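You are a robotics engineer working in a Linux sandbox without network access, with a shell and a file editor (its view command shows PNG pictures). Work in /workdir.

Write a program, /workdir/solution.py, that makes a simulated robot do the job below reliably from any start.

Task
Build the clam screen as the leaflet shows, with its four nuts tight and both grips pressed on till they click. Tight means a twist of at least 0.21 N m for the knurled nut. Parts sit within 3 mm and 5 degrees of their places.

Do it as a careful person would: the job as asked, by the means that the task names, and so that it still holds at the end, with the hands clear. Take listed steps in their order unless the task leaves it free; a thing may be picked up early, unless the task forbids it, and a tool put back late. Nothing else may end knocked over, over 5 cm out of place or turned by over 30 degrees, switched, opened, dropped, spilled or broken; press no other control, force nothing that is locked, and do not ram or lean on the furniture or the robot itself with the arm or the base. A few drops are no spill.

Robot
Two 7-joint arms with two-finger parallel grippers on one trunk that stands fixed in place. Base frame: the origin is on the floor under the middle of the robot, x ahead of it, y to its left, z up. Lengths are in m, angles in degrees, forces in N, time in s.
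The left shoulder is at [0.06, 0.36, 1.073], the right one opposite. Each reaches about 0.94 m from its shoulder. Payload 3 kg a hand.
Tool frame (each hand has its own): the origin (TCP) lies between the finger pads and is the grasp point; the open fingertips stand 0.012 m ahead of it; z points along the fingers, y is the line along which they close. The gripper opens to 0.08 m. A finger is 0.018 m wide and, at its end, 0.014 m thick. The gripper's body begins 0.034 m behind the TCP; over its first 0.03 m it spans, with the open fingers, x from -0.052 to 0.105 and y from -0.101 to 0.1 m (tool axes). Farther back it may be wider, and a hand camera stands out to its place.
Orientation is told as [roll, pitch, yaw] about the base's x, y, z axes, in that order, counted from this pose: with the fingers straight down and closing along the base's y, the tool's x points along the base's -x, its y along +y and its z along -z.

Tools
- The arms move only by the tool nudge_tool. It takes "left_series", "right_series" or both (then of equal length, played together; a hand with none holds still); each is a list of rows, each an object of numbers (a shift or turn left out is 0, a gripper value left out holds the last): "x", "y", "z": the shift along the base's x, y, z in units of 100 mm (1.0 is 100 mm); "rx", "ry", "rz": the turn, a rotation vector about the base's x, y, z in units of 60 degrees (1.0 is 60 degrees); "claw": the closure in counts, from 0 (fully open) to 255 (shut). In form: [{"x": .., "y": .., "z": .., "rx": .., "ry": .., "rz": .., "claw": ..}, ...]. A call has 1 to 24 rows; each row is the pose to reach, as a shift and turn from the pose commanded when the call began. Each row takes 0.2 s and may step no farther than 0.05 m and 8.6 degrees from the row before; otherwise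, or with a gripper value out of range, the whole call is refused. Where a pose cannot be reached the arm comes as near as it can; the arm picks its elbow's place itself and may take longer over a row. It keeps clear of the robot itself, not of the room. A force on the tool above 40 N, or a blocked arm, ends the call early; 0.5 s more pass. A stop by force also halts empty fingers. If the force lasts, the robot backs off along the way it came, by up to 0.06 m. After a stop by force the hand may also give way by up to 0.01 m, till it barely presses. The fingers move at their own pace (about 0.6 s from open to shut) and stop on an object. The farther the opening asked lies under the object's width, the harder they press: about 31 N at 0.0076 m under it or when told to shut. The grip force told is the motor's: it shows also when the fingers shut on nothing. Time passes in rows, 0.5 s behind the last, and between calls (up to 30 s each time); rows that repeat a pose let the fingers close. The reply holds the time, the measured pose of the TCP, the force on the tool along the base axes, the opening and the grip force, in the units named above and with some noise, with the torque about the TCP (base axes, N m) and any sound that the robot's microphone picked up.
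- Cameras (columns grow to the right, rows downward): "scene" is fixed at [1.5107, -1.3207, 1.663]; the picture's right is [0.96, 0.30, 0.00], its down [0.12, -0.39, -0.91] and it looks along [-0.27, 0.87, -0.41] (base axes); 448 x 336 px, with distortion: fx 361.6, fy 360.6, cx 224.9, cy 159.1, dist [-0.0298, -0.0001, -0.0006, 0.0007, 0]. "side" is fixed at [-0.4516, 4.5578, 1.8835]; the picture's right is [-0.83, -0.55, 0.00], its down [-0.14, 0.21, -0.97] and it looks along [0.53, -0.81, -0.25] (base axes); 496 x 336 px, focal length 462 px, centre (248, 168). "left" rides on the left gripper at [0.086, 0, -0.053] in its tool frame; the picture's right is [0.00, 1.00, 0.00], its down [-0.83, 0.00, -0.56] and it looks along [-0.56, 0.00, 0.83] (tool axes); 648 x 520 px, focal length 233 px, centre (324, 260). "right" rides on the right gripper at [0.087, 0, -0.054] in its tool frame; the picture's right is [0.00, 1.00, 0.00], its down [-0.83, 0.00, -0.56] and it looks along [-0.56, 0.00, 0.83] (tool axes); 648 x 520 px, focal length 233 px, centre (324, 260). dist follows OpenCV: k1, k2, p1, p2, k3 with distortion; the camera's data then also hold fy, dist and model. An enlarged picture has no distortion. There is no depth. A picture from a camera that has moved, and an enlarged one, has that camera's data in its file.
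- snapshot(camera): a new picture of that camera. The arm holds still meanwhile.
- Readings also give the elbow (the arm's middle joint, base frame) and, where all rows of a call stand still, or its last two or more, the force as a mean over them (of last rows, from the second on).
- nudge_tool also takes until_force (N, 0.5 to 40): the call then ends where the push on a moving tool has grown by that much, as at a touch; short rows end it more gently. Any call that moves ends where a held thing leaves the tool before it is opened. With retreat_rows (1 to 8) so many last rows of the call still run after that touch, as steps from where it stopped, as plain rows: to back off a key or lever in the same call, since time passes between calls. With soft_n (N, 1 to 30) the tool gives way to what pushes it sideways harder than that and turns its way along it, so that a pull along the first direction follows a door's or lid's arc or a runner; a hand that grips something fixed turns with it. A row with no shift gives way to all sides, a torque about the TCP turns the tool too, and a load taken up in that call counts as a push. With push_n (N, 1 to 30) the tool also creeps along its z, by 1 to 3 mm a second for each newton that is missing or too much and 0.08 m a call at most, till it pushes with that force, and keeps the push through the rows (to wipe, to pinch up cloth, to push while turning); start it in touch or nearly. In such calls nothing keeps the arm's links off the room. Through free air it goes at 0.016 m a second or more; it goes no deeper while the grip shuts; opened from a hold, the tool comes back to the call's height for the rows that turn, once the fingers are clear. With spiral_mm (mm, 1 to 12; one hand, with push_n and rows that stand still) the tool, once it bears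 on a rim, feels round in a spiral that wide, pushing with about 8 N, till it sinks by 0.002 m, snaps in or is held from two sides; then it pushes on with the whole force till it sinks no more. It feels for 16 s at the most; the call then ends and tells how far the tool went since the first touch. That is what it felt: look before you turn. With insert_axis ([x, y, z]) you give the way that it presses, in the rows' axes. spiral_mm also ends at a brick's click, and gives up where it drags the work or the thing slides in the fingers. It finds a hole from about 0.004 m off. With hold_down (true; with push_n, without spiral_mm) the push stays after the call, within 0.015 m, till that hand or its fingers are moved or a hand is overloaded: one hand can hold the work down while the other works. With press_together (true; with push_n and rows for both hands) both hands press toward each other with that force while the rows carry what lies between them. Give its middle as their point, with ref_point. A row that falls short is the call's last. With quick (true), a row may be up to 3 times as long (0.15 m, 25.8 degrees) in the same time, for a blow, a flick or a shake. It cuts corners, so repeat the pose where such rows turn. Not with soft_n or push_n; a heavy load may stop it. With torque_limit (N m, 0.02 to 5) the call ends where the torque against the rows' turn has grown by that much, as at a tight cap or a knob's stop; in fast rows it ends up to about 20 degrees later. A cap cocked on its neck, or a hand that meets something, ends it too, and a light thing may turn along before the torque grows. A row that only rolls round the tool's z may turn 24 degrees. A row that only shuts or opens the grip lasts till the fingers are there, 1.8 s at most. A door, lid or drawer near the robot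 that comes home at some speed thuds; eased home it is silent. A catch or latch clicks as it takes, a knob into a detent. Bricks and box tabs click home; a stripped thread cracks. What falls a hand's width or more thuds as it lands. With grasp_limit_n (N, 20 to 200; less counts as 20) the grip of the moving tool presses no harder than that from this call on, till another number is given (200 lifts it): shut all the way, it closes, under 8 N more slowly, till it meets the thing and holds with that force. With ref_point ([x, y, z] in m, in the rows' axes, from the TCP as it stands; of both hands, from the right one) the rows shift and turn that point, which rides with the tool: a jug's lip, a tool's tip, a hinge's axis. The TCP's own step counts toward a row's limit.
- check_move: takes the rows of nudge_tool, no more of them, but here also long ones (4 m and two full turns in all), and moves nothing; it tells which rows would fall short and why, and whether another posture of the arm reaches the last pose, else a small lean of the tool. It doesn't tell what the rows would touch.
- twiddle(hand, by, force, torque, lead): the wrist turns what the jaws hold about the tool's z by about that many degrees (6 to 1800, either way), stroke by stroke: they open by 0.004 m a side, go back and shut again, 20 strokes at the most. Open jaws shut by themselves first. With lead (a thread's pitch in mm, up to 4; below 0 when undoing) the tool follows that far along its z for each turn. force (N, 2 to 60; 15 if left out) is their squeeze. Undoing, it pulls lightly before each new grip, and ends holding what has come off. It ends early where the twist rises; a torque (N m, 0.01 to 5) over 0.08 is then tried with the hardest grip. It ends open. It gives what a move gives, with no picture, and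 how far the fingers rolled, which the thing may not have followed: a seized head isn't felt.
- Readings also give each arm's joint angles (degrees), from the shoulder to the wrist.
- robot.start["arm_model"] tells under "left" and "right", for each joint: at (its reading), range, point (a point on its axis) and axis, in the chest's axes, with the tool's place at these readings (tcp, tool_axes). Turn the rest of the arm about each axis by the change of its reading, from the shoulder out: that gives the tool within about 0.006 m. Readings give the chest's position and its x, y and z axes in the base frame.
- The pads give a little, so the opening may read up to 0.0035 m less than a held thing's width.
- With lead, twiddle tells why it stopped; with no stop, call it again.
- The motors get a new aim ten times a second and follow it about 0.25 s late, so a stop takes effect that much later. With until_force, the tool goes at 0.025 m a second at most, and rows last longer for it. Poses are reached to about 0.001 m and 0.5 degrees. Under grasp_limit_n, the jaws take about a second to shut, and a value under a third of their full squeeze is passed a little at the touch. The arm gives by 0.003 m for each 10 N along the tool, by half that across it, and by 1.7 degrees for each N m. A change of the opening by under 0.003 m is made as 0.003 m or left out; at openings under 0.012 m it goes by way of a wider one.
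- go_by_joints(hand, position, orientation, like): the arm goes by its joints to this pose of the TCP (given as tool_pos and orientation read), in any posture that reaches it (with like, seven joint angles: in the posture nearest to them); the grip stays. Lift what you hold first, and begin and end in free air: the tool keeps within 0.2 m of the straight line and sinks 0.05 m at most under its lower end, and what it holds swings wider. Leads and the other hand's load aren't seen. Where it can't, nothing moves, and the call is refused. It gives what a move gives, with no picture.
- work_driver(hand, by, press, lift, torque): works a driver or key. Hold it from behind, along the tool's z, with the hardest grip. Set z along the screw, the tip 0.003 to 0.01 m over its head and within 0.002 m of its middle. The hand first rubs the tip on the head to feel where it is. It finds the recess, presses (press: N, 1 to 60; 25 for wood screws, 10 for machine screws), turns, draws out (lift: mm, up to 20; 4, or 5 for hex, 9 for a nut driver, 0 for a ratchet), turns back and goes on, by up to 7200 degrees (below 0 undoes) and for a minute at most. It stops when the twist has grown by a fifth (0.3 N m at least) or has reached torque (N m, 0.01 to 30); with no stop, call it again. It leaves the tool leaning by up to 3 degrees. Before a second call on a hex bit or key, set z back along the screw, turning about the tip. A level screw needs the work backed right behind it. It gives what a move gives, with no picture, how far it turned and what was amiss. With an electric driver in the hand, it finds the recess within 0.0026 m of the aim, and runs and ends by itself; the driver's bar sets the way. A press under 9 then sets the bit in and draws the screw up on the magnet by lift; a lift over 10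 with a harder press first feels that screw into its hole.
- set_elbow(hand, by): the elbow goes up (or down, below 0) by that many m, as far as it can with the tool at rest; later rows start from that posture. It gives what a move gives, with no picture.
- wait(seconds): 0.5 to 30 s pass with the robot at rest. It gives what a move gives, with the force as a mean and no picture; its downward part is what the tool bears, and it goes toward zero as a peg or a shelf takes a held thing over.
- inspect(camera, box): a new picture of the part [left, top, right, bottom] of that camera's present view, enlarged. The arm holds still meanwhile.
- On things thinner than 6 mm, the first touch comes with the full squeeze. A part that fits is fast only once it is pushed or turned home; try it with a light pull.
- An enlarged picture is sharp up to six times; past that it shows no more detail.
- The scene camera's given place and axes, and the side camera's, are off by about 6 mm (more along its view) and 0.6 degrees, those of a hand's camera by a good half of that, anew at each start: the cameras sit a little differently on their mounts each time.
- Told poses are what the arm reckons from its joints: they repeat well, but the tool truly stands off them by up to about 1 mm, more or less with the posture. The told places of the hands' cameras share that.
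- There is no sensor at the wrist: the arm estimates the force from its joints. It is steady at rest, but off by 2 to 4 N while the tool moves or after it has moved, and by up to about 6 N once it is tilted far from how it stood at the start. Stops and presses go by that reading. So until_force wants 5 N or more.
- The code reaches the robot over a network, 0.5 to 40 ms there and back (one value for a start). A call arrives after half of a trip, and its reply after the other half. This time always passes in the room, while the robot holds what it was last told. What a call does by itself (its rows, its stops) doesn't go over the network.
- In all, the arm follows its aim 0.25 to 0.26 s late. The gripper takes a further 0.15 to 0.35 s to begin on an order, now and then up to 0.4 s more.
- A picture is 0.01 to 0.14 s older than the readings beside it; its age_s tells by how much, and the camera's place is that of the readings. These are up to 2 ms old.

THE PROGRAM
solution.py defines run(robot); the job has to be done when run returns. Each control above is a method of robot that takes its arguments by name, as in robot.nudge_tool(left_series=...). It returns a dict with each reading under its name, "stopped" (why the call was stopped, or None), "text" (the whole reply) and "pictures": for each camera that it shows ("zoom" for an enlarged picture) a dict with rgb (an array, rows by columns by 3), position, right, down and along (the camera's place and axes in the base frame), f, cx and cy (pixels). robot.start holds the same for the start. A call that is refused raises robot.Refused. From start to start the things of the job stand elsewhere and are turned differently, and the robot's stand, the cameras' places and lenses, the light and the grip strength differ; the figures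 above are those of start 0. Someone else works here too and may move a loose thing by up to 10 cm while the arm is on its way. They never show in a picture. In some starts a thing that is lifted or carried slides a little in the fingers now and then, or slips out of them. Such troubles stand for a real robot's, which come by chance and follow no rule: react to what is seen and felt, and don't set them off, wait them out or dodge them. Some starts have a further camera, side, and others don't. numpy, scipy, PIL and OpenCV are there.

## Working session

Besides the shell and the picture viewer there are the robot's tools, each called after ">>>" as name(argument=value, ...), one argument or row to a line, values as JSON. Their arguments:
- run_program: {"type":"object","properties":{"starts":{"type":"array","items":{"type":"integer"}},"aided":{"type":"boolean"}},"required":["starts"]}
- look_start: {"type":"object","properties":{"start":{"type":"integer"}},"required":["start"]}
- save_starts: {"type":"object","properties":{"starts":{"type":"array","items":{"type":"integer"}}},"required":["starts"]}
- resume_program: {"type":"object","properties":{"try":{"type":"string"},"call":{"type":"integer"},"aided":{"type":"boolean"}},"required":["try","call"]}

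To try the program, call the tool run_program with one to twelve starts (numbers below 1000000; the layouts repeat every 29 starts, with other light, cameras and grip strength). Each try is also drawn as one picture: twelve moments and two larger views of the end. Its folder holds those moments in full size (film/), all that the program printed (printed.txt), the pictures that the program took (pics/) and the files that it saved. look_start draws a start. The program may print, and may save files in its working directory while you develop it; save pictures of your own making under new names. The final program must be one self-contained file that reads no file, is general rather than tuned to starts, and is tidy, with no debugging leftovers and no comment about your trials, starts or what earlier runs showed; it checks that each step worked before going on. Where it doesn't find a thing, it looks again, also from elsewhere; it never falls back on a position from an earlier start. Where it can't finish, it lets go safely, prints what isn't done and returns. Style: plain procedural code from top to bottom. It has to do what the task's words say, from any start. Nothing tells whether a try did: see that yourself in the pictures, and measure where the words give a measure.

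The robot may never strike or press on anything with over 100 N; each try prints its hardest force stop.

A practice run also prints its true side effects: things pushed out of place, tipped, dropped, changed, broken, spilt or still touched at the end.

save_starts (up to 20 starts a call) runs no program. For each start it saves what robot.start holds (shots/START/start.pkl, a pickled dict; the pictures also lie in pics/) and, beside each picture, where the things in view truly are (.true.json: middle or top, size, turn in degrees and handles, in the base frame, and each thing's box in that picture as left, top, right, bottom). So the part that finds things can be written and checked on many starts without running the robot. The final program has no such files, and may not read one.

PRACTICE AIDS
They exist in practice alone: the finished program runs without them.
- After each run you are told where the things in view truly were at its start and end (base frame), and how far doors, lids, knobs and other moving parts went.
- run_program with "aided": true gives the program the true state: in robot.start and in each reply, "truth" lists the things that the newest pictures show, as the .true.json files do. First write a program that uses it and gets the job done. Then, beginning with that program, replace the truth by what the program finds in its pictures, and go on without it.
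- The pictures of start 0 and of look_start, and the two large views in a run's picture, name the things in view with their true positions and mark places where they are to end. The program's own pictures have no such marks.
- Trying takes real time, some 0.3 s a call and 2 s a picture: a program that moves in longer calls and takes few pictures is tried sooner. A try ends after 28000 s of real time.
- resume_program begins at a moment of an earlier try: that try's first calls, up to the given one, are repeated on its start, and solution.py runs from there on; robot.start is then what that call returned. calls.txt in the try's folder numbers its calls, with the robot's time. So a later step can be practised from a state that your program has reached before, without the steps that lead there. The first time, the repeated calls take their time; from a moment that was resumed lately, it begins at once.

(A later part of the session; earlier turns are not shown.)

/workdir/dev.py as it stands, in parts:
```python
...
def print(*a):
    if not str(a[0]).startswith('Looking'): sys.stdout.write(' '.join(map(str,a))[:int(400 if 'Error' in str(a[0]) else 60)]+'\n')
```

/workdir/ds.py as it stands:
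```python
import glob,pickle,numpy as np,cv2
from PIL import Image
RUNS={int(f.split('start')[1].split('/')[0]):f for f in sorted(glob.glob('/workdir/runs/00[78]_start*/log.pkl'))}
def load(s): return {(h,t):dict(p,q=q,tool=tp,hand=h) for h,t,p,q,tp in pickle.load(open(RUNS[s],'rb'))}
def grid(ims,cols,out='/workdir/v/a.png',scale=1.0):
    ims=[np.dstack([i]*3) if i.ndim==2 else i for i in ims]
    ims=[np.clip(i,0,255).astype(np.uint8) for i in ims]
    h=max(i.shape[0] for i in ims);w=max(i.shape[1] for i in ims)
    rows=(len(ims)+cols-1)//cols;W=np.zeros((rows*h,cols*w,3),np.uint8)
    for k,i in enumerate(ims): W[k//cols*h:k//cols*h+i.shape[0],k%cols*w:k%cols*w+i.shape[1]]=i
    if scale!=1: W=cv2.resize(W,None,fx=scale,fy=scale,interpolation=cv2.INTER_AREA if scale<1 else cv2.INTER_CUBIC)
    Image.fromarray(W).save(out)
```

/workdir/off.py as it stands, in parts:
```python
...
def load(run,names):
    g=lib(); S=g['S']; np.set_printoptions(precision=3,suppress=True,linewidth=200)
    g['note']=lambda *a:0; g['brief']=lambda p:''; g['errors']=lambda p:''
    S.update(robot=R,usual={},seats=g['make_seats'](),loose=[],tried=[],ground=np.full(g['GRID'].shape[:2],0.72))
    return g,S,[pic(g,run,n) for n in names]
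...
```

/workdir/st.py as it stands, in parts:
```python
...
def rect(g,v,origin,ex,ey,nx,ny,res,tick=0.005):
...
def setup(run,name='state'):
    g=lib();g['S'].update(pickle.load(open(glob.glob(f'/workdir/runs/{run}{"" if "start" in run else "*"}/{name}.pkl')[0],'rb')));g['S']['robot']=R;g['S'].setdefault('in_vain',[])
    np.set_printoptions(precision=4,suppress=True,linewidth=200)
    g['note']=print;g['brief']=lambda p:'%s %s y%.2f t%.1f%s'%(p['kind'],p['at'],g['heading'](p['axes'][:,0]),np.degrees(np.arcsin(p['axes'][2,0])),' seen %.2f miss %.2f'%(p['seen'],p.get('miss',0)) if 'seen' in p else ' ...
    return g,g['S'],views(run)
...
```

>>> run_program(
  starts=[672,673,674,675,676,677,678,679,680,681,682,683],
  aided=true,
)

```text
start 672: the program ran to its end; ended at 1504 s after 776 calls; force stops 0; side effects: none; picture: runs/051_start672/film.png
truly, at the start (base frame, m): screen frame middle [0.805, -0.002, 0.749], turned 90.0 degrees; notched strip middle [0.796, 0.207, 0.737], turned 10.0 degrees; clamp strip middle [0.738, 0.286, 0.736], turned -1.0 degrees; notched strip middle [0.739, 0.34, 0.74], turned -1.0 degrees; clamp strip middle [0.739, 0.454, 0.731], turned 158.0 degrees; screen bar middle [0.643, -0.365, 0.738], turned 5.0 degrees; screen bar middle [0.686, -0.361, 0.738], turned 5.0 degrees; screen bar middle [0.729, -0.358, 0.738], turned 5.0 degrees; screen bar middle [0.772, -0.354, 0.738], turned 5.0 degrees; screen bar middle [0.815, -0.35, 0.738], turned 5.0 degrees; screen bar middle [0.858, -0.346, 0.738], turned 5.0 degrees; screen bar middle [0.902, -0.343, 0.738], turned -175.0 degrees; hand grip middle [0.548, 0.201, 0.732], turned -117.0 degrees; hand grip middle [0.585, 0.064, 0.732], turned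 29.0 degrees; knurled nut middle [0.613, 0.125, 0.729], turned 77.0 degrees; knurled nut middle [0.636, -0.026, 0.729], turned -98.0 degrees
truly, at the end (base frame, m): screen frame middle [0.65, -0.01, 0.749], turned 89.0 degrees; notched strip middle [0.565, -0.009, 0.748], turned -91.0 degrees; clamp strip middle [0.565, -0.01, 0.76], turned -91.0 degrees; notched strip middle [0.736, -0.012, 0.748], turned -91.0 degrees; clamp strip middle [0.736, -0.011, 0.76], turned 89.0 degrees; screen bar middle [0.65, -0.043, 0.752], turned -91.0 degrees; screen bar middle [0.649, -0.109, 0.752], turned -91.0 degrees; screen bar middle [0.649, -0.076, 0.752], turned -91.0 degrees; screen bar middle [0.651, -0.01, 0.752], turned 89.0 degrees; screen bar middle [0.651, 0.023, 0.752], turned -91.0 degrees; screen bar middle [0.651, 0.056, 0.752], turned -91.0 degrees; screen bar middle [0.651, 0.088, 0.752], turned -91.0 degrees; hand grip middle [0.648, -0.148, 0.77], turned 126.0 degrees; hand grip middle [0.652, 0.128, 0.77], turned -102.0 degrees; knurled nut middle [0.563, -0.144, 0.78], turned 167.0 degrees; knurled nut middle [0.737, 0.124, 0.78], turned -94.0 degrees
The screen is built.

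start 673: the program ran to its end; ended at 684 s after 280 calls; force stops 0; side effects: none; picture: runs/051_start673/film.png
truly, at the start (base frame, m): screen frame middle [0.779, 0.083, 0.749], turned -87.0 degrees; notched strip middle [0.739, 0.298, 0.74], turned 10.0 degrees; clamp strip middle [0.73, 0.351, 0.736], turned 10.0 degrees; notched strip middle [0.72, 0.405, 0.74], turned 10.0 degrees; clamp strip middle [0.711, 0.458, 0.736], turned 10.0 degrees; screen bar middle [0.578, -0.286, 0.738], turned -5.0 degrees; screen bar middle [0.621, -0.29, 0.738], turned -5.0 degrees; screen bar middle [0.664, -0.294, 0.738], turned -5.0 degrees; screen bar middle [0.707, -0.298, 0.738], turned -5.0 degrees; screen bar middle [0.75, -0.302, 0.738], turned -5.0 degrees; screen bar middle [0.792, -0.306, 0.738], turned -5.0 degrees; screen bar middle [0.837, -0.311, 0.738], turned 175.0 degrees; hand grip middle [0.567, 0.065, 0.732], turned -162.0 degrees; hand grip middle [0.92, -0.234, 0.732], turned -168.0 degrees; knurled nut middle [0.676, -0.109, 0.729], turned 95.0 degrees; knurled nut middle [0.892, -0.126, 0.729], turned 86.0 degrees
truly, at the end (base frame, m): screen frame middle [0.668, 0.03, 0.749], turned -87.0 degrees; notched strip middle [0.614, 0.008, 0.748], turned -88.0 degrees; clamp strip middle [0.73, 0.351, 0.736], turned 10.0 degrees; notched strip middle [0.753, 0.035, 0.748], turned -87.0 degrees; clamp strip middle [0.711, 0.458, 0.736], turned 10.0 degrees; screen bar middle [0.578, -0.286, 0.738], turned -5.0 degrees; screen bar middle [0.621, -0.29, 0.738], turned -5.0 degrees; screen bar middle [0.664, -0.294, 0.738], turned -5.0 degrees; screen bar middle [0.707, -0.298, 0.738], turned -5.0 degrees; screen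 bar middle [0.75, -0.302, 0.738], turned -5.0 degrees; screen bar middle [0.792, -0.306, 0.738], turned -5.0 degrees; screen bar middle [0.837, -0.311, 0.738], turned 175.0 degrees; hand grip middle [0.699, 0.531, 0.732], turned -65.0 degrees; hand grip middle [0.92, -0.234, 0.732], turned -168.0 degrees; knurled nut middle [0.67, -0.438, 0.729], turned 88.0 degrees; knurled nut middle [0.892, -0.126, 0.729], turned 86.0 degrees
Not in place or not fast: notched strip, bar, bar, bar, bar,

start 674: the program ran to its end; ended at 1883 s after 943 calls; force stops 2, the hardest at 40 N; side effects: none; picture: runs/051_start674/film.png
truly, at the start (base frame, m): screen frame middle [0.794, -0.082, 0.749], turned -89.0 degrees; notched strip middle [0.784, 0.09, 0.731], turned -178.0 degrees; clamp strip middle [0.766, 0.181, 0.736], turned 1.0 degrees; notched strip middle [0.765, 0.235, 0.74], turned 1.0 degrees; clamp strip middle [0.727, 0.368, 0.727], turned -37.0 degrees; screen bar middle [0.612, -0.426, 0.738], turned 13.0 degrees; screen bar middle [0.654, -0.416, 0.738], turned 13.0 degrees; screen bar middle [0.696, -0.406, 0.738], turned 13.0 degrees; screen bar middle [0.738, -0.396, 0.738], turned 13.0 degrees; screen bar middle [0.78, -0.386, 0.738], turned 13.0 degrees; screen bar middle [0.822, -0.376, 0.738], turned 13.0 degrees; screen bar middle [0.865, -0.366, 0.738], turned -167.0 degrees; hand grip middle [0.585, 0.037, 0.732], turned -10.0 degrees; hand grip middle [0.573, -0.148, 0.732], turned -17.0 degrees; knurled nut middle [0.577, -0.051, 0.729], turned -70.0 degrees; knurled nut middle [0.597, -0.265, 0.729], turned -54.0 degrees
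truly, at the end (base frame, m): screen frame middle [0.625, -0.09, 0.749], turned -89.0 degrees; notched strip middle [0.711, -0.089, 0.748], turned -89.0 degrees; clamp strip middle [0.54, -0.093, 0.76], turned -89.0 degrees; notched strip middle [0.54, -0.093, 0.748], turned 92.0 degrees; clamp strip middle [0.711, -0.089, 0.76], turned -89.0 degrees; screen bar middle [0.628, -0.157, 0.752], turned -89.0 degrees; screen bar middle [0.628, -0.19, 0.752], turned -89.0 degrees; screen bar middle [0.626, -0.091, 0.752], turned -89.0 degrees; screen bar middle [0.626, -0.058, 0.752], turned -89.0 degrees; screen bar middle [0.627, -0.124, 0.752], turned 91.0 degrees; screen bar middle [0.626, -0.025, 0.752], turned -89.0 degrees; screen bar middle [0.624, 0.008, 0.752], turned -89.0 degrees; hand grip middle [0.622, 0.048, 0.77], turned -14.0 degrees; hand grip middle [0.628, -0.228, 0.77], turned -1.0 degrees; knurled nut middle [0.707, 0.046, 0.78], turned 55.0 degrees; knurled nut middle [0.537, 0.043, 0.78], turned -108.0 degrees
The screen is built.

start 675: the program ran to its end; ended at 1633 s after 823 calls; force stops 0; side effects: none; picture: runs/051_start675/film.png
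truly, at the start (base frame, m): screen frame middle [0.779, 0.0, 0.749], turned -89.0 degrees; notched strip middle [0.738, 0.203, 0.74], turned 7.0 degrees; clamp strip middle [0.772, 0.266, 0.736], turned 3.0 degrees; notched strip middle [0.733, 0.443, 0.728], turned -5.0 degrees; clamp strip middle [0.866, 0.32, 0.736], turned 179.0 degrees; screen bar middle [0.677, -0.318, 0.738], turned 1.0 degrees; screen bar middle [0.72, -0.317, 0.738], turned 1.0 degrees; screen bar middle [0.763, -0.316, 0.738], turned 1.0 degrees; screen bar middle [0.806, -0.315, 0.738], turned 1.0 degrees; screen bar middle [0.849, -0.315, 0.738], turned 1.0 degrees; screen bar middle [0.892, -0.314, 0.738], turned 1.0 degrees; screen bar middle [0.936, -0.313, 0.738], turned -179.0 degrees; hand grip middle [0.536, -0.092, 0.732], turned -39.0 degrees; hand grip middle [0.581, -0.006, 0.732], turned -90.0 degrees; knurled nut middle [0.627, -0.037, 0.729], turned -1.0 degrees; knurled nut middle [0.611, 0.061, 0.729], turned 93.0 degrees
truly, at the end (base frame, m): screen frame middle [0.657, -0.031, 0.749], turned -81.0 degrees; notched strip middle [0.573, -0.043, 0.748], turned 99.0 degrees; clamp strip middle [0.742, -0.017, 0.76], turned -81.0 degrees; notched strip middle [0.742, -0.017, 0.748], turned -81.0 degrees; clamp strip middle [0.573, -0.044, 0.76], turned 99.0 degrees; screen bar middle [0.663, -0.063, 0.752], turned -81.0 degrees; screen bar middle [0.672, -0.128, 0.752], turned -81.0 degrees; screen bar middle [0.668, -0.096, 0.752], turned -81.0 degrees; screen bar middle [0.657, -0.031, 0.752], turned -81.0 degrees; screen bar middle [0.653, 0.002, 0.752], turned 99.0 degrees; screen bar middle [0.646, 0.035, 0.752], turned -81.0 degrees; screen bar middle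 [0.643, 0.067, 0.752], turned 99.0 degrees; hand grip middle [0.678, -0.167, 0.77], turned 90.0 degrees; hand grip middle [0.636, 0.106, 0.77], turned -36.0 degrees; knurled nut middle [0.762, -0.151, 0.78], turned 16.0 degrees; knurled nut middle [0.594, -0.177, 0.78], turned -15.0 degrees
The screen is built.

start 676: the program ran to its end; ended at 1899 s after 941 calls; force stops 0; side effects: none; picture: runs/051_start676/film.png
truly, at the start (base frame, m): screen frame middle [0.797, -0.084, 0.749], turned -98.0 degrees; notched strip middle [0.753, 0.174, 0.74], turned 0.0 degrees; clamp strip middle [0.855, 0.222, 0.736], turned 2.0 degrees; notched strip middle [0.813, 0.275, 0.737], turned 0.0 degrees; clamp strip middle [0.673, 0.399, 0.727], turned -33.0 degrees; screen bar middle [0.646, -0.371, 0.738], turned -5.0 degrees; screen bar middle [0.689, -0.375, 0.738], turned -5.0 degrees; screen bar middle [0.732, -0.379, 0.738], turned -5.0 degrees; screen bar middle [0.774, -0.383, 0.738], turned -5.0 degrees; screen bar middle [0.817, -0.387, 0.738], turned -5.0 degrees; screen bar middle [0.86, -0.391, 0.738], turned -5.0 degrees; screen bar middle [0.904, -0.395, 0.738], turned 175.0 degrees; hand grip middle [0.59, 0.082, 0.732], turned 108.0 degrees; hand grip middle [0.546, -0.217, 0.732], turned -141.0 degrees; knurled nut middle [0.568, -0.086, 0.729], turned -126.0 degrees; knurled nut middle [0.634, -0.088, 0.729], turned -92.0 degrees
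truly, at the end (base frame, m): screen frame middle [0.642, -0.03, 0.749], turned -91.0 degrees; notched strip middle [0.727, -0.032, 0.748], turned -91.0 degrees; clamp strip middle [0.556, -0.029, 0.76], turned -91.0 degrees; notched strip middle [0.557, -0.029, 0.748], turned -91.0 degrees; clamp strip middle [0.727, -0.032, 0.76], turned -91.0 degrees; screen bar middle [0.641, -0.063, 0.752], turned -91.0 degrees; screen bar middle [0.641, -0.129, 0.752], turned 89.0 degrees; screen bar middle [0.642, -0.096, 0.752], turned -91.0 degrees; screen bar middle [0.642, -0.03, 0.752], turned -91.0 degrees; screen bar middle [0.644, 0.003, 0.752], turned -91.0 degrees; screen bar middle [0.643, 0.036, 0.752], turned -91.0 degrees; screen bar middle [0.643, 0.069, 0.752], turned 89.0 degrees; hand grip middle [0.643, 0.108, 0.77], turned 38.0 degrees; hand grip middle [0.759, -0.519, 0.732], turned -105.0 degrees; knurled nut middle [0.555, -0.164, 0.78], turned 157.0 degrees; knurled nut middle [0.725, -0.166, 0.78], turned 0.0 degrees
Not in place or not fast: grip.

start 677: the program ran to its end; ended at 1819 s after 924 calls; force stops 1, the hardest at 40 N; side effects: none; picture: runs/051_start677/film.png
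truly, at the start (base frame, m): screen frame middle [0.787, -0.007, 0.749], turned -90.0 degrees; notched strip middle [0.798, 0.244, 0.74], turned 0.0 degrees; clamp strip middle [0.799, 0.298, 0.736], turned 0.0 degrees; notched strip middle [0.799, 0.352, 0.74], turned 0.0 degrees; clamp strip middle [0.749, 0.414, 0.734], turned 175.0 degrees; screen bar middle [0.655, -0.398, 0.738], turned 18.0 degrees; screen bar middle [0.696, -0.385, 0.738], turned 18.0 degrees; screen bar middle [0.737, -0.372, 0.738], turned 18.0 degrees; screen bar middle [0.778, -0.359, 0.738], turned 18.0 degrees; screen bar middle [0.819, -0.345, 0.738], turned 18.0 degrees; screen bar middle [0.86, -0.332, 0.738], turned 18.0 degrees; screen bar middle [0.902, -0.319, 0.738], turned -162.0 degrees; hand grip middle [0.731, 0.174, 0.732], turned 176.0 degrees; hand grip middle [0.617, -0.01, 0.732], turned -91.0 degrees; knurled nut middle [0.655, 0.16, 0.729], turned 23.0 degrees; knurled nut middle [0.555, -0.063, 0.729], turned 133.0 degrees
truly, at the end (base frame, m): screen frame middle [0.648, -0.02, 0.749], turned -90.0 degrees; notched strip middle [0.734, -0.02, 0.748], turned -90.0 degrees; clamp strip middle [0.564, -0.021, 0.76], turned -90.0 degrees; notched strip middle [0.564, -0.021, 0.748], turned 90.0 degrees; clamp strip middle [0.734, -0.02, 0.76], turned -90.0 degrees; screen bar middle [0.649, -0.087, 0.752], turned 90.0 degrees; screen bar middle [0.649, -0.119, 0.752], turned -90.0 degrees; screen bar middle [0.65, -0.021, 0.752], turned -90.0 degrees; screen bar middle [0.648, -0.054, 0.752], turned 90.0 degrees; screen bar middle [0.649, 0.013, 0.752], turned 90.0 degrees; screen bar middle [0.649, 0.045, 0.752], turned 90.0 degrees; screen bar middle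 [0.649, 0.078, 0.752], turned -90.0 degrees; hand grip middle [0.648, -0.158, 0.77], turned -147.0 degrees; hand grip middle [0.648, 0.118, 0.77], turned 137.0 degrees; knurled nut middle [0.563, 0.115, 0.78], turned -45.0 degrees; knurled nut middle [0.563, -0.155, 0.78], turned 108.0 degrees
The screen is built.

start 678: the program ran to its end; ended at 482 s after 204 calls; force stops 0; side effects: none; picture: runs/051_start678/film.png
truly, at the start (base frame, m): screen frame middle [0.8, -0.117, 0.749], turned -88.0 degrees; notched strip middle [0.739, 0.088, 0.74], turned -4.0 degrees; clamp strip middle [0.742, 0.142, 0.736], turned -4.0 degrees; notched strip middle [0.746, 0.196, 0.74], turned -4.0 degrees; clamp strip middle [0.769, 0.321, 0.731], turned -33.0 degrees; screen bar middle [0.604, -0.472, 0.738], turned -1.0 degrees; screen bar middle [0.647, -0.472, 0.738], turned -1.0 degrees; screen bar middle [0.69, -0.473, 0.738], turned -1.0 degrees; screen bar middle [0.733, -0.473, 0.738], turned -1.0 degrees; screen bar middle [0.776, -0.474, 0.738], turned -1.0 degrees; screen bar middle [0.819, -0.474, 0.738], turned -1.0 degrees; screen bar middle [0.864, -0.474, 0.738], turned 179.0 degrees; hand grip middle [0.557, 0.012, 0.732], turned -45.0 degrees; hand grip middle [0.676, -0.311, 0.732], turned 2.0 degrees; knurled nut middle [0.614, -0.196, 0.729], turned 118.0 degrees; knurled nut middle [0.607, -0.12, 0.729], turned -53.0 degrees
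truly, at the end (base frame, m): screen frame middle [0.621, -0.09, 0.749], turned -90.0 degrees; notched strip middle [0.739, 0.088, 0.74], turned -4.0 degrees; clamp strip middle [0.742, 0.142, 0.736], turned -4.0 degrees; notched strip middle [0.754, 0.207, 0.74], turned -14.0 degrees; clamp strip middle [0.769, 0.321, 0.731], turned -33.0 degrees; screen bar middle [0.604, -0.472, 0.738], turned -1.0 degrees; screen bar middle [0.647, -0.472, 0.738], turned -1.0 degrees; screen bar middle [0.69, -0.473, 0.738], turned -1.0 degrees; screen bar middle [0.733, -0.473, 0.738], turned -1.0 degrees; screen bar middle [0.776, -0.474, 0.738], turned -1.0 degrees; screen bar middle [0.819, -0.474, 0.738], turned -1.0 degrees; screen bar middle [0.864, -0.474, 0.738], turned 179.0 degrees; hand grip middle [0.605, 0.333, 0.732], turned -60.0 degrees; hand grip middle [0.676, -0.311, 0.732], turned 2.0 degrees; knurled nut middle [0.597, -0.322, 0.729], turned 122.0 degrees; knurled nut middle [0.777, 0.388, 0.729], turned -6.0 degrees
Not in place or not fast: notched strip, notched strip, bar,

start 679: the program ran to its end; ended at 682 s after 304 calls; force stops 0; side effects: none; picture: runs/051_start679/film.png
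truly, at the start (base frame, m): screen frame middle [0.775, -0.081, 0.749], turned -86.0 degrees; notched strip middle [0.739, 0.133, 0.74], turned -7.0 degrees; clamp strip middle [0.745, 0.186, 0.736], turned -7.0 degrees; notched strip middle [0.752, 0.24, 0.74], turned -7.0 degrees; clamp strip middle [0.706, 0.373, 0.727], turned 143.0 degrees; screen bar middle [0.599, -0.429, 0.738], turned 3.0 degrees; screen bar middle [0.642, -0.427, 0.738], turned 3.0 degrees; screen bar middle [0.685, -0.425, 0.738], turned 3.0 degrees; screen bar middle [0.728, -0.422, 0.738], turned 3.0 degrees; screen bar middle [0.771, -0.42, 0.738], turned 3.0 degrees; screen bar middle [0.814, -0.418, 0.738], turned 3.0 degrees; screen bar middle [0.858, -0.416, 0.738], turned -177.0 degrees; hand grip middle [0.552, 0.074, 0.732], turned -72.0 degrees; hand grip middle [0.564, -0.016, 0.732], turned -155.0 degrees; knurled nut middle [0.63, -0.242, 0.729], turned 133.0 degrees; knurled nut middle [0.622, 0.064, 0.729], turned 67.0 degrees
truly, at the end (base frame, m): screen frame middle [0.631, -0.06, 0.749], turned -88.0 degrees; notched strip middle [0.725, 0.128, 0.736], turned -20.0 degrees; clamp strip middle [0.745, 0.186, 0.736], turned -7.0 degrees; notched strip middle [0.716, -0.058, 0.748], turned -88.0 degrees; clamp strip middle [0.706, 0.373, 0.727], turned 143.0 degrees; screen bar middle [0.599, -0.429, 0.738], turned 3.0 degrees; screen bar middle [0.642, -0.427, 0.738], turned 3.0 degrees; screen bar middle [0.685, -0.425, 0.738], turned 3.0 degrees; screen bar middle [0.728, -0.422, 0.738], turned 3.0 degrees; screen bar middle [0.771, -0.42, 0.738], turned 3.0 degrees; screen bar middle [0.814, -0.418, 0.738], turned 3.0 degrees; screen bar middle [0.858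, -0.416, 0.738], turned -177.0 degrees; hand grip middle [0.777, 0.425, 0.732], turned -87.0 degrees; hand grip middle [0.728, -0.585, 0.732], turned 62.0 degrees; knurled nut middle [0.63, -0.57, 0.729], turned -22.0 degrees; knurled nut middle [0.613, 0.367, 0.729], turned -158.0 degrees
Not in place or not fast: notched strip, bar, bar, bar, bar,

start 680: the program ran to its end; ended at 1388 s after 732 calls; force stops 0; side effects: none; picture: runs/051_start680/film.png
truly, at the start (base frame, m): screen frame middle [0.785, 0.006, 0.749], turned -86.0 degrees; notched strip middle [0.779, 0.227, 0.74], turned -5.0 degrees; clamp strip middle [0.784, 0.281, 0.736], turned -5.0 degrees; notched strip middle [0.788, 0.335, 0.74], turned -5.0 degrees; clamp strip middle [0.774, 0.422, 0.731], turned 168.0 degrees; screen bar middle [0.592, -0.3, 0.738], turned -15.0 degrees; screen bar middle [0.633, -0.311, 0.738], turned -15.0 degrees; screen bar middle [0.675, -0.322, 0.738], turned -15.0 degrees; screen bar middle [0.716, -0.334, 0.738], turned -15.0 degrees; screen bar middle [0.758, -0.345, 0.738], turned -15.0 degrees; screen bar middle [0.799, -0.356, 0.738], turned -15.0 degrees; screen bar middle [0.842, -0.368, 0.738], turned 165.0 degrees; hand grip middle [0.569, -0.016, 0.732], turned -174.0 degrees; hand grip middle [0.633, -0.147, 0.732], turned -121.0 degrees; knurled nut middle [0.643, -0.002, 0.729], turned 130.0 degrees; knurled nut middle [0.569, -0.071, 0.729], turned 52.0 degrees
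truly, at the end (base frame, m): screen frame middle [0.666, 0.011, 0.749], turned -86.0 degrees; notched strip middle [0.751, 0.018, 0.748], turned -86.0 degrees; clamp strip middle [0.751, 0.016, 0.76], turned 94.0 degrees; notched strip middle [0.581, 0.005, 0.748], turned -86.0 degrees; clamp strip middle [0.581, 0.005, 0.76], turned -86.0 degrees; screen bar middle [0.666, 0.012, 0.752], turned -86.0 degrees; screen bar middle [0.673, -0.087, 0.752], turned -86.0 degrees; screen bar middle [0.671, -0.054, 0.752], turned -86.0 degrees; screen bar middle [0.669, -0.021, 0.752], turned -86.0 degrees; screen bar middle [0.663, 0.044, 0.752], turned -86.0 degrees; screen bar middle [0.662, 0.078, 0.752], turned -86.0 degrees; screen bar middle [0.659, 0.11, 0.752], turned 94.0 degrees; hand grip middle [0.656, 0.149, 0.77], turned 42.0 degrees; hand grip middle [0.675, -0.127, 0.77], turned 107.0 degrees; knurled nut middle [0.571, 0.14, 0.78], turned 97.0 degrees; knurled nut middle [0.59, -0.13, 0.78], turned -106.0 degrees
The screen is built.

start 681: the program ran to its end; ended at 1544 s after 793 calls; force stops 0; side effects: none; picture: runs/051_start681/film.png
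truly, at the start (base frame, m): screen frame middle [0.775, -0.024, 0.749], turned -90.0 degrees; notched strip middle [0.744, 0.163, 0.74], turned -1.0 degrees; clamp strip middle [0.744, 0.217, 0.736], turned -1.0 degrees; notched strip middle [0.745, 0.271, 0.74], turned -1.0 degrees; clamp strip middle [0.717, 0.41, 0.724], turned -167.0 degrees; screen bar middle [0.659, -0.383, 0.738], turned 2.0 degrees; screen bar middle [0.702, -0.382, 0.738], turned 2.0 degrees; screen bar middle [0.745, -0.38, 0.738], turned 2.0 degrees; screen bar middle [0.788, -0.378, 0.738], turned 2.0 degrees; screen bar middle [0.831, -0.376, 0.738], turned 2.0 degrees; screen bar middle [0.874, -0.374, 0.738], turned 2.0 degrees; screen bar middle [0.918, -0.372, 0.738], turned -178.0 degrees; hand grip middle [0.624, -0.039, 0.732], turned -70.0 degrees; hand grip middle [0.579, -0.29, 0.732], turned 30.0 degrees; knurled nut middle [0.58, 0.029, 0.729], turned 22.0 degrees; knurled nut middle [0.561, 0.11, 0.729], turned 127.0 degrees
truly, at the end (base frame, m): screen frame middle [0.642, -0.03, 0.749], turned -90.0 degrees; notched strip middle [0.557, -0.03, 0.748], turned -90.0 degrees; clamp strip middle [0.727, -0.03, 0.76], turned -90.0 degrees; notched strip middle [0.727, -0.031, 0.748], turned -90.0 degrees; clamp strip middle [0.556, -0.03, 0.76], turned 90.0 degrees; screen bar middle [0.642, -0.063, 0.752], turned 90.0 degrees; screen bar middle [0.643, -0.129, 0.752], turned -90.0 degrees; screen bar middle [0.643, -0.097, 0.752], turned -90.0 degrees; screen bar middle [0.643, -0.031, 0.752], turned -90.0 degrees; screen bar middle [0.643, 0.002, 0.752], turned -90.0 degrees; screen bar middle [0.641, 0.035, 0.752], turned 90.0 degrees; screen bar middle [0.642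, 0.069, 0.752], turned -90.0 degrees; hand grip middle [0.641, -0.168, 0.77], turned 79.0 degrees; hand grip middle [0.642, 0.108, 0.77], turned -55.0 degrees; knurled nut middle [0.727, 0.104, 0.78], turned -30.0 degrees; knurled nut middle [0.726, -0.166, 0.78], turned -50.0 degrees
The screen is built.

start 682: the program ran to its end; ended at 1317 s after 701 calls; force stops 0; side effects: none; picture: runs/051_start682/film.png
truly, at the start (base frame, m): screen frame middle [0.784, 0.042, 0.749], turned -90.0 degrees; notched strip middle [0.766, 0.28, 0.74], turned -5.0 degrees; clamp strip middle [0.771, 0.334, 0.736], turned -5.0 degrees; notched strip middle [0.775, 0.388, 0.74], turned -5.0 degrees; clamp strip middle [0.851, 0.487, 0.727], turned 10.0 degrees; screen bar middle [0.639, -0.246, 0.738], turned -21.0 degrees; screen bar middle [0.679, -0.261, 0.738], turned -21.0 degrees; screen bar middle [0.719, -0.277, 0.738], turned -21.0 degrees; screen bar middle [0.759, -0.293, 0.738], turned -21.0 degrees; screen bar middle [0.799, -0.308, 0.738], turned -21.0 degrees; screen bar middle [0.839, -0.324, 0.738], turned -21.0 degrees; screen bar middle [0.881, -0.34, 0.738], turned 159.0 degrees; hand grip middle [0.584, 0.139, 0.732], turned 94.0 degrees; hand grip middle [0.555, -0.11, 0.732], turned 120.0 degrees; knurled nut middle [0.526, 0.189, 0.729], turned 79.0 degrees; knurled nut middle [0.601, -0.012, 0.729], turned 79.0 degrees
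truly, at the end (base frame, m): screen frame middle [0.66, 0.03, 0.749], turned -90.0 degrees; notched strip middle [0.745, 0.029, 0.748], turned -90.0 degrees; clamp strip middle [0.745, 0.03, 0.76], turned -90.0 degrees; notched strip middle [0.574, 0.031, 0.748], turned -90.0 degrees; clamp strip middle [0.574, 0.03, 0.76], turned -90.0 degrees; screen bar middle [0.659, 0.03, 0.752], turned -90.0 degrees; screen bar middle [0.659, -0.069, 0.752], turned -90.0 degrees; screen bar middle [0.659, -0.036, 0.752], turned -90.0 degrees; screen bar middle [0.659, -0.003, 0.752], turned -90.0 degrees; screen bar middle [0.659, 0.063, 0.752], turned -90.0 degrees; screen bar middle [0.659, 0.096, 0.752], turned 90.0 degrees; screen bar middle [0.66, 0.129, 0.752], turned 90.0 degrees; hand grip middle [0.66, 0.168, 0.77], turned 44.0 degrees; hand grip middle [0.66, -0.108, 0.77], turned -71.0 degrees; knurled nut middle [0.575, 0.165, 0.78], turned -114.0 degrees; knurled nut middle [0.745, -0.105, 0.78], turned -48.0 degrees
The screen is built.

start 683: the program ran to its end; ended at 588 s after 251 calls; force stops 0; side effects: none; picture: runs/051_start683/film.png
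truly, at the start (base frame, m): screen frame middle [0.79, 0.005, 0.749], turned -94.0 degrees; notched strip middle [0.7, 0.214, 0.74], turned -1.0 degrees; clamp strip middle [0.692, 0.494, 0.724], turned -170.0 degrees; notched strip middle [0.68, 0.295, 0.74], turned -14.0 degrees; clamp strip middle [0.703, 0.376, 0.736], turned -1.0 degrees; screen bar middle [0.618, -0.277, 0.738], turned -6.0 degrees; screen bar middle [0.661, -0.282, 0.738], turned -6.0 degrees; screen bar middle [0.704, -0.286, 0.738], turned -6.0 degrees; screen bar middle [0.747, -0.291, 0.738], turned -6.0 degrees; screen bar middle [0.789, -0.295, 0.738], turned -6.0 degrees; screen bar middle [0.832, -0.3, 0.738], turned -6.0 degrees; screen bar middle [0.876, -0.304, 0.738], turned 174.0 degrees; hand grip middle [0.545, -0.135, 0.732], turned 78.0 degrees; hand grip middle [0.614, -0.126, 0.732], turned -19.0 degrees; knurled nut middle [0.621, 0.125, 0.729], turned -178.0 degrees; knurled nut middle [0.635, -0.052, 0.729], turned -179.0 degrees
truly, at the end (base frame, m): screen frame middle [0.655, 0.02, 0.749], turned -94.0 degrees; notched strip middle [0.684, 0.184, 0.731], turned -1.0 degrees; clamp strip middle [0.692, 0.494, 0.724], turned -170.0 degrees; notched strip middle [0.74, 0.014, 0.748], turned -94.0 degrees; clamp strip middle [0.703, 0.377, 0.736], turned -1.0 degrees; screen bar middle [0.618, -0.277, 0.738], turned -6.0 degrees; screen bar middle [0.661, -0.282, 0.738], turned -6.0 degrees; screen bar middle [0.704, -0.286, 0.738], turned -6.0 degrees; screen bar middle [0.747, -0.291, 0.738], turned -6.0 degrees; screen bar middle [0.789, -0.295, 0.738], turned -6.0 degrees; screen bar middle [0.832, -0.3, 0.738], turned -6.0 degrees; screen bar middle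 [0.876, -0.304, 0.738], turned 174.0 degrees; hand grip middle [0.703, -0.448, 0.732], turned 74.0 degrees; hand grip middle [0.79, 0.444, 0.732], turned -35.0 degrees; knurled nut middle [0.718, 0.438, 0.729], turned -172.0 degrees; knurled nut middle [0.626, -0.422, 0.729], turned 40.0 degrees
Not in place or not fast: notched strip, bar, bar, bar, bar,
```

```bash
cd /workdir; for s in 673 678 679 683 676; do echo "== $s"; awk '/!! DROP/{n=NR} {L[NR]=$0} END{for(i=n;i<=NR;i++) print L[i]}' runs/051_start$s/log.txt | grep -v "lie {\|CHECKP\|seated\| set \|gripped\|stock" | sed 's/ s\]/]/; s/  */ /g' | cut -c1-190 | head -13; done; grep -h "STOP" runs/051*/log.txt | cut -c1-200
```

```text
== 673
[47 c168 361s] !! DROP blue 4 [0.7046 0.2125 0.8272]
[47 c170 366s] TROUBLE dropped play < travel < hover < put_in < fill < work_on < build
[51 c182 388s] lie ['0.045 0.78', '0.003 0.87', '0.029 0.87']
[51 c182 388s] lie ['0.94 0.47', '0.66 1.20']
[51 c182 388s] lie ['0.97 0.44', '0.80 1.06']
[51 c182 388s] standup 2.787 left tipped [0.607 0.0265 0.7538] y93.39 t-0.0 [-0.0165 0. 0.016 ]
[53 c186 416s] lie ['0.173 0.57', '0.121 0.58', '0.111 0.58']
[53 c186 416s] take left tipped [0.6758 0.2277 0.7443] y41.10 t-5.2 seen 0.87 miss 1.00 -> tipped [0.671 0.2243 0.7525] y-139.12 t7.3 seen 0.58 miss 1.74 E4,3,-8 y0 t96 hold [-0.0165 0. 0.01
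[53 c186 416s] standup 2.758 left tipped [0.607 0.0265 0.7538] y93.39 t-0.0 [-0.0165 0. 0.016 ]
[55 c191 423s] lie ['0.172 0.75', '0.090 0.62', '0.092 0.62']
[55 c191 423s] take left tipped [0.671 0.2243 0.7525] y-139.12 t7.3 seen 0.58 miss 1.74 -> tipped [0.661 0.2156 0.7509] y-139.17 t2.3 seen 0.62 miss 1.84 E14,11,-6 y0 t96 hold [-0.0165 0. 0.
[56 c203 447s] TROUBLE an arm fell short play < play < advance < move < back_out < stand_up < work_on < build
[60 c217 473s] lie ['0.002 1.00', '0.027 0.98', '0.020 0.98']
== 678
[32 c114 239s] !! DROP blue 3 [0.683 0.1264 0.8268]
[32 c116 243s] TROUBLE dropped play < travel < hover < put_in < fill < work_on < build
[36 c127 264s] lie ['0.039 0.95', '0.027 0.76', '0.051 0.76']
[36 c127 264s] lie ['0.008 0.94', '0.075 0.72', '0.061 0.72']
[36 c127 264s] lie ['0.99 0.24', '0.83 0.76']
[36 c127 264s] lie ['0.96 0.47', '0.72 1.65']
[36 c127 264s] standup 3.091 left tipped [ 0.6817 -0.0906 0.7536] y-90.27 t-0.1 [0.0165 0. 0.016 ]
[38 c131 286s] lie ['0.023 0.95', '0.130 0.62', '0.140 0.62']
[38 c131 286s] take left tipped [0.7504 0.2069 0.7429] y165.38 t0.1 seen 0.76 miss 1.50 -> blue [0.7563 0.2066 0.7408] y165.48 t0.4 seen 0.95 miss 0.48 E-2,0,-1 y1 t180 hold [0.0165 0. 0.016
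[38 c131 286s] TROUBLE a notched strip lies upside down take < stand_up < work_on < build
[42 c144 310s] lie ['0.037 0.94', '0.040 0.70', '0.073 0.70']
[42 c144 310s] lie ['0.012 0.88', '0.071 0.64', '0.062 0.64']
[42 c144 310s] lie ['0.97 0.40', '0.79 1.14']
== 679
[55 c207 442s] !! DROP blue 4 [0.63 0.0926 0.8281]
[55 c209 446s] TROUBLE dropped play < travel < hover < put_in < fill < work_on < build
[59 c220 467s] lie ['0.024 0.91', '0.036 0.85', '0.043 0.85']
[59 c220 467s] lie ['0.98 0.23', '0.80 0.52']
[59 c220 467s] lie ['0.96 0.44', '0.94 0.76']
[59 c220 467s] plan 2.245 left blue [0.7242 0.1288 0.7367] y160.37 t2.7 seen 0.91 miss 0.80 blue [ 0.5453 -0.063 0.7484] y-88.26 t0.1 [ 1. 3. -0.]
[62 c226 490s] lie ['0.018 0.88', '0.168 0.56', '0.170 0.56']
[62 c226 490s] take left blue [0.7242 0.1288 0.7367] y160.37 t2.7 seen 0.91 miss 0.80 -> blue [0.7247 0.1285 0.7358] y160.12 t2.1 seen 0.88 miss 1.29 E0,-0,0 y-0 t176 hold [-0.05 0. 0.006] 0
[62 c226 490s] TROUBLE a notched strip lies upside down take < fill < work_on < build
[66 c238 513s] lie ['0.023 0.93', '0.031 0.86', '0.042 0.86']
[66 c238 513s] lie ['0.98 0.30', '0.81 0.36']
[66 c238 513s] lie ['0.96 0.48', '0.80 1.22']
[66 c238 513s] plan 2.247 left blue [0.7246 0.1285 0.7369] y160.26 t2.7 seen 0.93 miss 0.81 blue [ 0.5454 -0.0631 0.7485] y-88.30 t0.1 [ 1. 3. -0.]
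== 683
[50 c187 388s] !! DROP blue 3 [0.6406 0.1803 0.8269]
[50 c189 392s] TROUBLE dropped play < travel < hover < put_in < fill < work_on < build
[54 c200 412s] lie ['0.152 0.78', '0.121 0.81', '0.137 0.81']
[54 c200 412s] lie ['0.96 0.40', '0.78 0.86']
[54 c200 412s] lie ['0.97 0.20', '0.78 1.33']
[54 c200 412s] TROUBLE a notched strip cannot be stood up stand_up < work_on < build
[58 c212 453s] lie ['0.085 0.88', '0.030 0.88', '0.085 0.88']
[58 c212 453s] lie ['0.98 0.16', '0.75 1.10']
[58 c212 453s] lie ['0.90 0.79', '0.77 0.94']
[58 c212 453s] TROUBLE a notched strip cannot be stood up stand_up < work_on < build
[62 c224 488s] lie ['0.164 0.75', '0.132 0.79', '0.156 0.79']
[62 c224 488s] lie ['0.98 0.14', '0.81 0.84']
[62 c224 488s] lie ['0.95 0.50', '0.80 0.35']
== 676
[222 c869 1732s] !! DROP grip 8 [ 0.7061 -0.4675 0.8787]
[222 c871 1736s] TROUBLE dropped play < travel < hover < put_in < fill < work_on < build
[226 c882 1758s] plan 8.707 right grip [ 0.7609 -0.5201 0.7322] y159.43 t-0.0 seen 0.94 miss 0.56 other 1.30 grip [ 0.6406 -0.1681 0.7783] y89.76 t-90.0 [ 6. 17. -0.]
[226 c883 1767s] settle right [-2.9 0.3 -0.3] 0.4348
[226 c884 1768s] TROUBLE an arm fell short play < play < advance < move < settle < travel < close_views < take < fill < work_on < build
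[230 c897 1793s] plan 8.921 right grip [ 0.7614 -0.5194 0.732 ] y159.83 t-0.0 seen 0.96 miss 0.51 other 1.53 grip [ 0.6409 -0.1677 0.7791] y-91.76 t-90.0 [ 6. 17. -0.]
[230 c898 1800s] TROUBLE an arm fell short play < play < travel < close_views < take < fill < work_on < build
[234 c911 1825s] plan 8.556 right grip [ 0.7606 -0.5192 0.7325] y160.28 t-0.0 seen 0.98 miss 0.57 other 1.31 grip [ 0.6409 -0.1682 0.7776] y-90.83 t-89.8 [ 6. 17. -0.]
[234 c912 1832s] TROUBLE an arm fell short play < play < travel < close_views < take < fill < work_on < build
[238 c924 1855s] plan 8.955 right grip [ 0.761 -0.5198 0.732 ] y159.88 t-0.0 seen 0.98 miss 0.31 other 1.11 grip [ 0.6395 -0.168 0.7777] y-90.90 t-89.9 [ 6. 17. -0.]
[238 c925 1862s] TROUBLE an arm fell short play < play < travel < close_views < take < fill < work_on < build
[242 c937 1885s] plan 9.283 right grip [ 0.7614 -0.5201 0.732 ] y160.05 t-0.0 seen 0.94 miss 0.64 other 1.47 grip [ 0.6408 -0.1679 0.7783] y-91.00 t-90.0 [ 6. 17. -0.]
[242 c938 1893s] TROUBLE an arm fell short play < play < travel < close_views < take < fill < work_on < build
[64 c230 507s] !! STOP ['take', 'advance', 'play'] stopped in row 8 (right hand): the force on the tool passed its limit at 40 N (the readings are from after the stop); the commanded pose is now the m
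[159 c596 1211s] !! STOP ['let_go', 'set_jaws', 'play'] stopped in row 1 (left hand): the force on the tool passed its limit at 40 N (the readings are from after the stop); the commanded pose is now t
[214 c828 1616s] !! STOP ['free_part', 'draw_clear', 'play'] stopped in row 10 (left hand): the force on the tool passed its limit at 40 N (the readings are from after the stop); the commanded pose is
```

```bash
cd /workdir && cat > t69.py <<'E'
from st import *
ims=[]
for s,c in ((673,(0.614,0.008,0.748)),(678,(0.754,0.207,0.74)),(679,(0.725,0.128,0.736)),(683,(0.684,0.184,0.731)),(676,(0.759,-0.519,0.732))):
    g,S,V=setup('051_start%d'%s); c=np.array(c)
    n=len(V); best=None
    for i in range(n-14,n):
        v=V[i]
        if g['in_sight'](v,c[None,None])[0,0]:
            d=np.linalg.norm((v['eye']-c)[:2])*2+v['eye'][2]
            if best is None or d<best[0]: best=(d,i)
    v=V[best[1]]
    print(s,best,[(t['name'][:7],np.round(t['centre'],3).tolist(),t['yaw'],t['tilt']) for t in v['truth'] if np.linalg.norm(t['centre']-c)<0.02])
    ims.append(rect(g,v,c,(0,-1,0),(1,0,0),240,460,0.0008,0.5))
cv2.imwrite('v/a.png',np.hstack(ims)[...,::-1])
E
python3 t69.py
```

```text
673 (np.float64(1.1637702739038447), 81) [('notched', [0.614, 0.008, 0.748], -88.0, 180)]
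678 (np.float64(1.0236518749980081), 62) [('notched', [0.754, 0.207, 0.74], -14.0, 180)]
679 (np.float64(1.0583471307614218), 80) [('notched', [0.725, 0.128, 0.736], -20.0, 176)]
683 (np.float64(1.3783256806823894), 69) [('notched', [0.684, 0.184, 0.731], -1.0, 90)]
676 (np.float64(1.4154172131401759), 233) [('hand gr', [0.759, -0.519, 0.732], -105.0, 88)]
```

View /workdir/v/a.png

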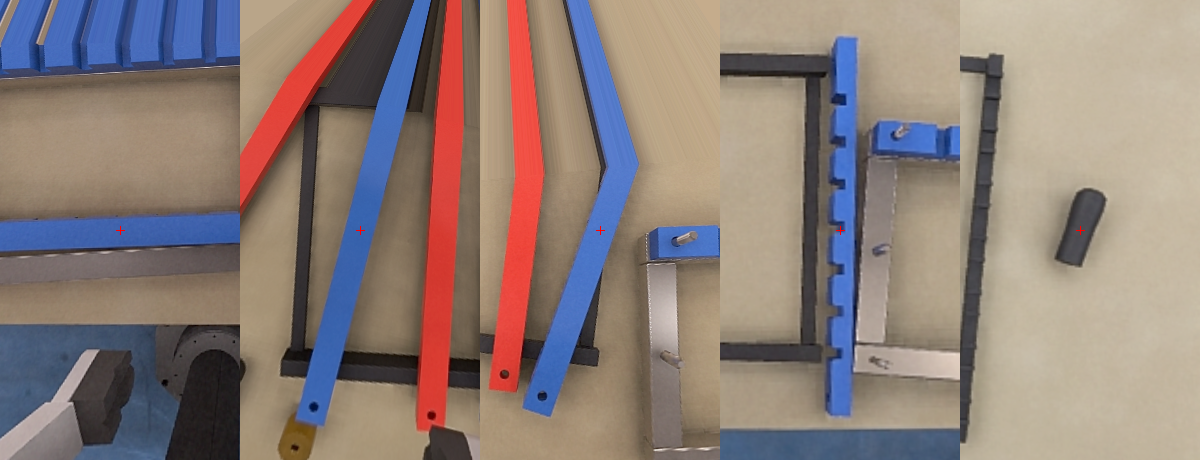

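```bash
cd /workdir && cat > t70.py <<'E'
from st import *
import glob
print(sorted(glob.glob('runs/051_start676/*.pkl')))
g,S,V=setup('051_start676','stock9')
seat=g['next_seat'](); S['tried']=[]
c,h,goal,hand,p=g['plan_part'](seat); print(c,hand,g['brief'](p))
pt,ax=g['tool_pose'](p,h); print(pt,g['split'](hand,pt,ax),ax[:,2])
UP=g['UP'];above=pt+UP*0.085; aside=g['unit'](g['at_height'](ax[:,1],0))*0.07; behind=above-g['at_height'](ax[:,2],0)*0.06
J,sl=g['postures'](hand,[(q,ax) for q in (pt,above,behind+aside,behind-aside)]); print(J.round(),sl)
print(S['robot'].start['arm_model'][hand]['range'])
E
python3 t70.py; grep -l STOP runs/051*/log.txt; grep -h -B3 -A2 "STOP" runs/051*/log.txt | grep -v "lie {" | sed 's/  */ /g' | cut -c1-170; grep -h "\] plan" runs/047*/log.txt runs/051*/log.txt | awk '{k=$7; c=$5; while(c<-5)c+=20; if(c>15)c-=20; print k, int(c)}' | sort -k1,1 -k2,2n | uniq -c | awk '{printf "%s:%s=%s ",$2,$3,$1}'
```

```text
['runs/051_start676/bar.pkl', 'runs/051_start676/blue.pkl', 'runs/051_start676/nut.pkl', 'runs/051_start676/red.pkl', 'runs/051_start676/state.pkl', 'runs/051_start676/stock0.pkl', 'runs/051_start676/stock1.pkl', 'runs/051_start676/stock10.pkl', 'runs/051_start676/stock11.pkl', 'runs/051_start676/stock12.pkl', 'runs/051_start676/stock13.pkl', 'runs/051_start676/stock14.pkl', 'runs/051_start676/stock15.pkl', 'runs/051_start676/stock16.pkl', 'runs/051_start676/stock17.pkl', 'runs/051_start676/stock2.pkl', 'runs/051_start676/stock3.pkl', 'runs/051_start676/stock4.pkl', 'runs/051_start676/stock5.pkl', 'runs/051_start676/stock6.pkl', 'runs/051_start676/stock7.pkl', 'runs/051_start676/stock8.pkl', 'runs/051_start676/stock9.pkl', 'runs/051_start676/views.pkl']
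2.3956384307290266 right nut [ 0.6052 -0.2712  0.729 ] y-0.00 t0.0 seen 0.83 miss 0.00
[ 0.6052 -0.2712  0.7345] (array([ 0., -0.,  0.]), -30.000000000020222) [ 0.  0. -1.]
[[   9.   37.   -0.  123.   -0.   20. -141.]
 [   9.   25.   -0.  126.   -0.   29. -141.]
 [   3.   20.   -0.  135.   -0.   25. -147.]
 [  14.   31.   -0.  116.   -0.   33. -136.]] [50.9833 47.5705 39.1096 57.8011]
[[-164.0, 164.0], [-99.0, 99.0], [-164.0, 164.0], [6.0, 174.0], [-164.0, 164.0], [-33.0, 179.0], [-209.0, 119.0]]
runs/051_start674/log.txt
runs/051_start677/log.txt
[61 c222 480s] plan -17.66 right blue [ 0.67 -0.1137 0.747 ] y91.53 t-1.3 seen 0.96 miss 0.65 blue [ 0.7104 -0.0891 0.7477] y91.17 t0.0 [-1. -0. 0.]
[64 c228 503s] lie ['0.006 0.96', '0.077 0.69', '0.074 0.69']
[64 c228 503s] take right blue [ 0.67 -0.1137 0.747 ] y91.53 t-1.3 seen 0.96 miss 0.65 -> blue [ 0.6694 -0.1137 0.7426] y91.55 t-4.1 seen 0.96 miss 0.71 E1,-0,-3 y0 t5 ho
[64 c230 507s] !! STOP ['take', 'advance', 'play'] stopped in row 8 (right hand): the force on the tool passed its limit at 40 N (the readings are from after the stop); t
[64 c231 509s] gripped r [ 0.6716 -0.1797 0.7534] off [ 0. -0.1 0. ] F [1.2, -0.1, 0.4] T [-0.09, 0.12, 0.05] w 0.0219 27.4 head pan, tilt: [-2.5, 45.7] | stops so far: 1
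[64 c232 510s] !! nudge_tool stopped in row 6 (right hand): the held thing left the tool; the commanded pose is now the measured one
--
[159 c591 1197s] entry l [ 0.5384 -0.0267 0.7933] off [ 0.5 -0.6 0.7] F [0.9, -0.1, 1.5] T [0.09, 0.09, -0.03] w 0.0215 28.1 head pan, tilt: [-2.5, 45.7] | stops so far: 
[159 c594 1208s] felt 10.8 [0.5 0. 1.2] False
[159 c595 1210s] down 1.0 [1.7 0.5 4.7] False
[159 c596 1211s] !! STOP ['let_go', 'set_jaws', 'play'] stopped in row 1 (left hand): the force on the tool passed its limit at 40 N (the readings are from after the stop
[160 c599 1213s] seated red 1 0.96 0.9
[162 c603 1218s] flat 2 red [ 0.5398 -0.0922 0.76 ] y91.00 t0.0 seen 0.99 miss 0.09 [-0.6 -0.4]
--
[212 c820 1592s] CHECKPOINT stock11
[214 c824 1601s] closer grip [0.6484 0.1611 0.732 ] y-29.98 t-0.0 seen 0.97 miss 0.51 other 2.01 E-0,1,-0 y46 t88
[214 c824 1601s] draw [0.1736 0.9848 0. ] [inf inf inf inf inf inf inf inf inf inf inf inf inf inf 3.1 inf inf inf 3.1 inf inf inf 3. inf inf inf 6. inf inf inf 6. inf in
[214 c828 1616s] !! STOP ['free_part', 'draw_clear', 'play'] stopped in row 10 (left hand): the force on the tool passed its limit at 40 N (the readings are from after th
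[214 c828 1616s] drawn l [0.6505 0.1731 0.7573] off [0. 0. 0.] F [0.4, -0.5, 3.0] T [0.28, 0.14, -0.06] w 0.009 0.7 stopped in row 10 (left hand): the force on the tool p
[218 c840 1640s] seated grip [0. 0. 0.05]
bar:1=23 bar:2=95 bar:3=24 bar:4=7 blue:1=5 blue:2=61 blue:3=9 blue:4=3 grip:2=5 grip:3=26 grip:4=9 grip:5=3 grip:6=2 grip:7=2 grip:8=4 grip:9=1 grip:11=1 nut:1=1 nut:2=52 nut:3=29 nut:4=7 red:1=1 red:2=44 red:3=12 red:4=2 red:5=1 red:6=1 
```

```bash
cd /workdir && sed -i "s/stock9/stock13/" t70.py && python3 t70.py | tail -7; python3 - <<'E'
import pickle
for k in (13,14,15):
    S=pickle.load(open(f'/workdir/runs/051_start676/stock{k}.pkl','rb')); print(k,S['reading']['time_s'],S['reading']['right_joint angles'])
E
sed -n '/^88[2-6] /p;/^89[7-9] /p' runs/051_start676/calls.txt; grep "TROUBLE" runs/051_start676/log.txt | cut -c1-130 | head -12
```

```text
7.903985755619364 right grip [ 0.7609 -0.5201  0.7322] y159.43 t-0.0 seen 0.94 miss 0.56
[ 0.7712 -0.524   0.7374] (array([ 0.1101,  0.2934, -0.    ]), -20.57444661863107) [-0.2886  0.1083 -0.9513]
[[ -14.   81.    1.   33.    1.   84. -173.]
 [ -14.   67.    1.   45.    2.   85. -173.]
 [ -19.   77.    0.   30.    0.   93. -178.]
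 [  -9.   81.    2.   30.    1.   94. -168.]] [  3.2881  15.3746 -20.1393 -89.1795]
[[-164.0, 164.0], [-99.0, 99.0], [-164.0, 164.0], [6.0, 174.0], [-164.0, 164.0], [-33.0, 179.0], [-209.0, 119.0]]
13 1758.2 [-11.0, -8.5, 16.4, 142.9, -1.7, 17.4, -172.3]
14 1792.7 [7.1, -13.2, 0.9, 145.9, -10.6, 19.7, -162.6]
15 1824.9 [-7.4, 4.1, 6.4, 133.4, 0.0, 14.5, -181.1]
882 1758.2 s snapshot
883 1767.3 s nudge_tool
884 1768.0 s nudge_tool
885 1769.6 s wait
886 1771.3 s nudge_tool
897 1792.7 s snapshot
898 1800.2 s nudge_tool
899 1801.7 s wait
[23 c63 125s] TROUBLE stopped in row 4 (left hand): the held thing left the tool; the commanded pose is now the measured one trave
[43 c156 330s] TROUBLE dropped play < travel < hover < put_in < fill < work_on < build
[58 c210 444s] TROUBLE dropped play < travel < hover < put_in < fill < work_on < build
[101 c377 764s] TROUBLE dropped play < travel < hover < put_in < fill < work_on < build
[110 c409 833s] TROUBLE the hands cannot get at a bar fill < work_on < build
[114 c423 859s] TROUBLE the hands cannot get at a bar fill < work_on < build
[126 c471 969s] TROUBLE dropped play < travel < hover < put_in < fill < work_on < build
[141 c523 1068s] TROUBLE dropped play < travel < hover < put_in < fill < work_on < build
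[162 c613 1246s] TROUBLE stopped in row 8 (right hand): the held thing left the tool; the commanded pose is now the measured one t
[172 c655 1326s] TROUBLE dropped play < travel < hover < put_in < fill < work_on < build
[194 c741 1492s] TROUBLE stopped in row 4 (right hand): the held thing left the tool; the commanded pose is now the measured one t
[210 c814 1630s] TROUBLE dropped play < travel < hover < put_in < fill < work_on < build
```

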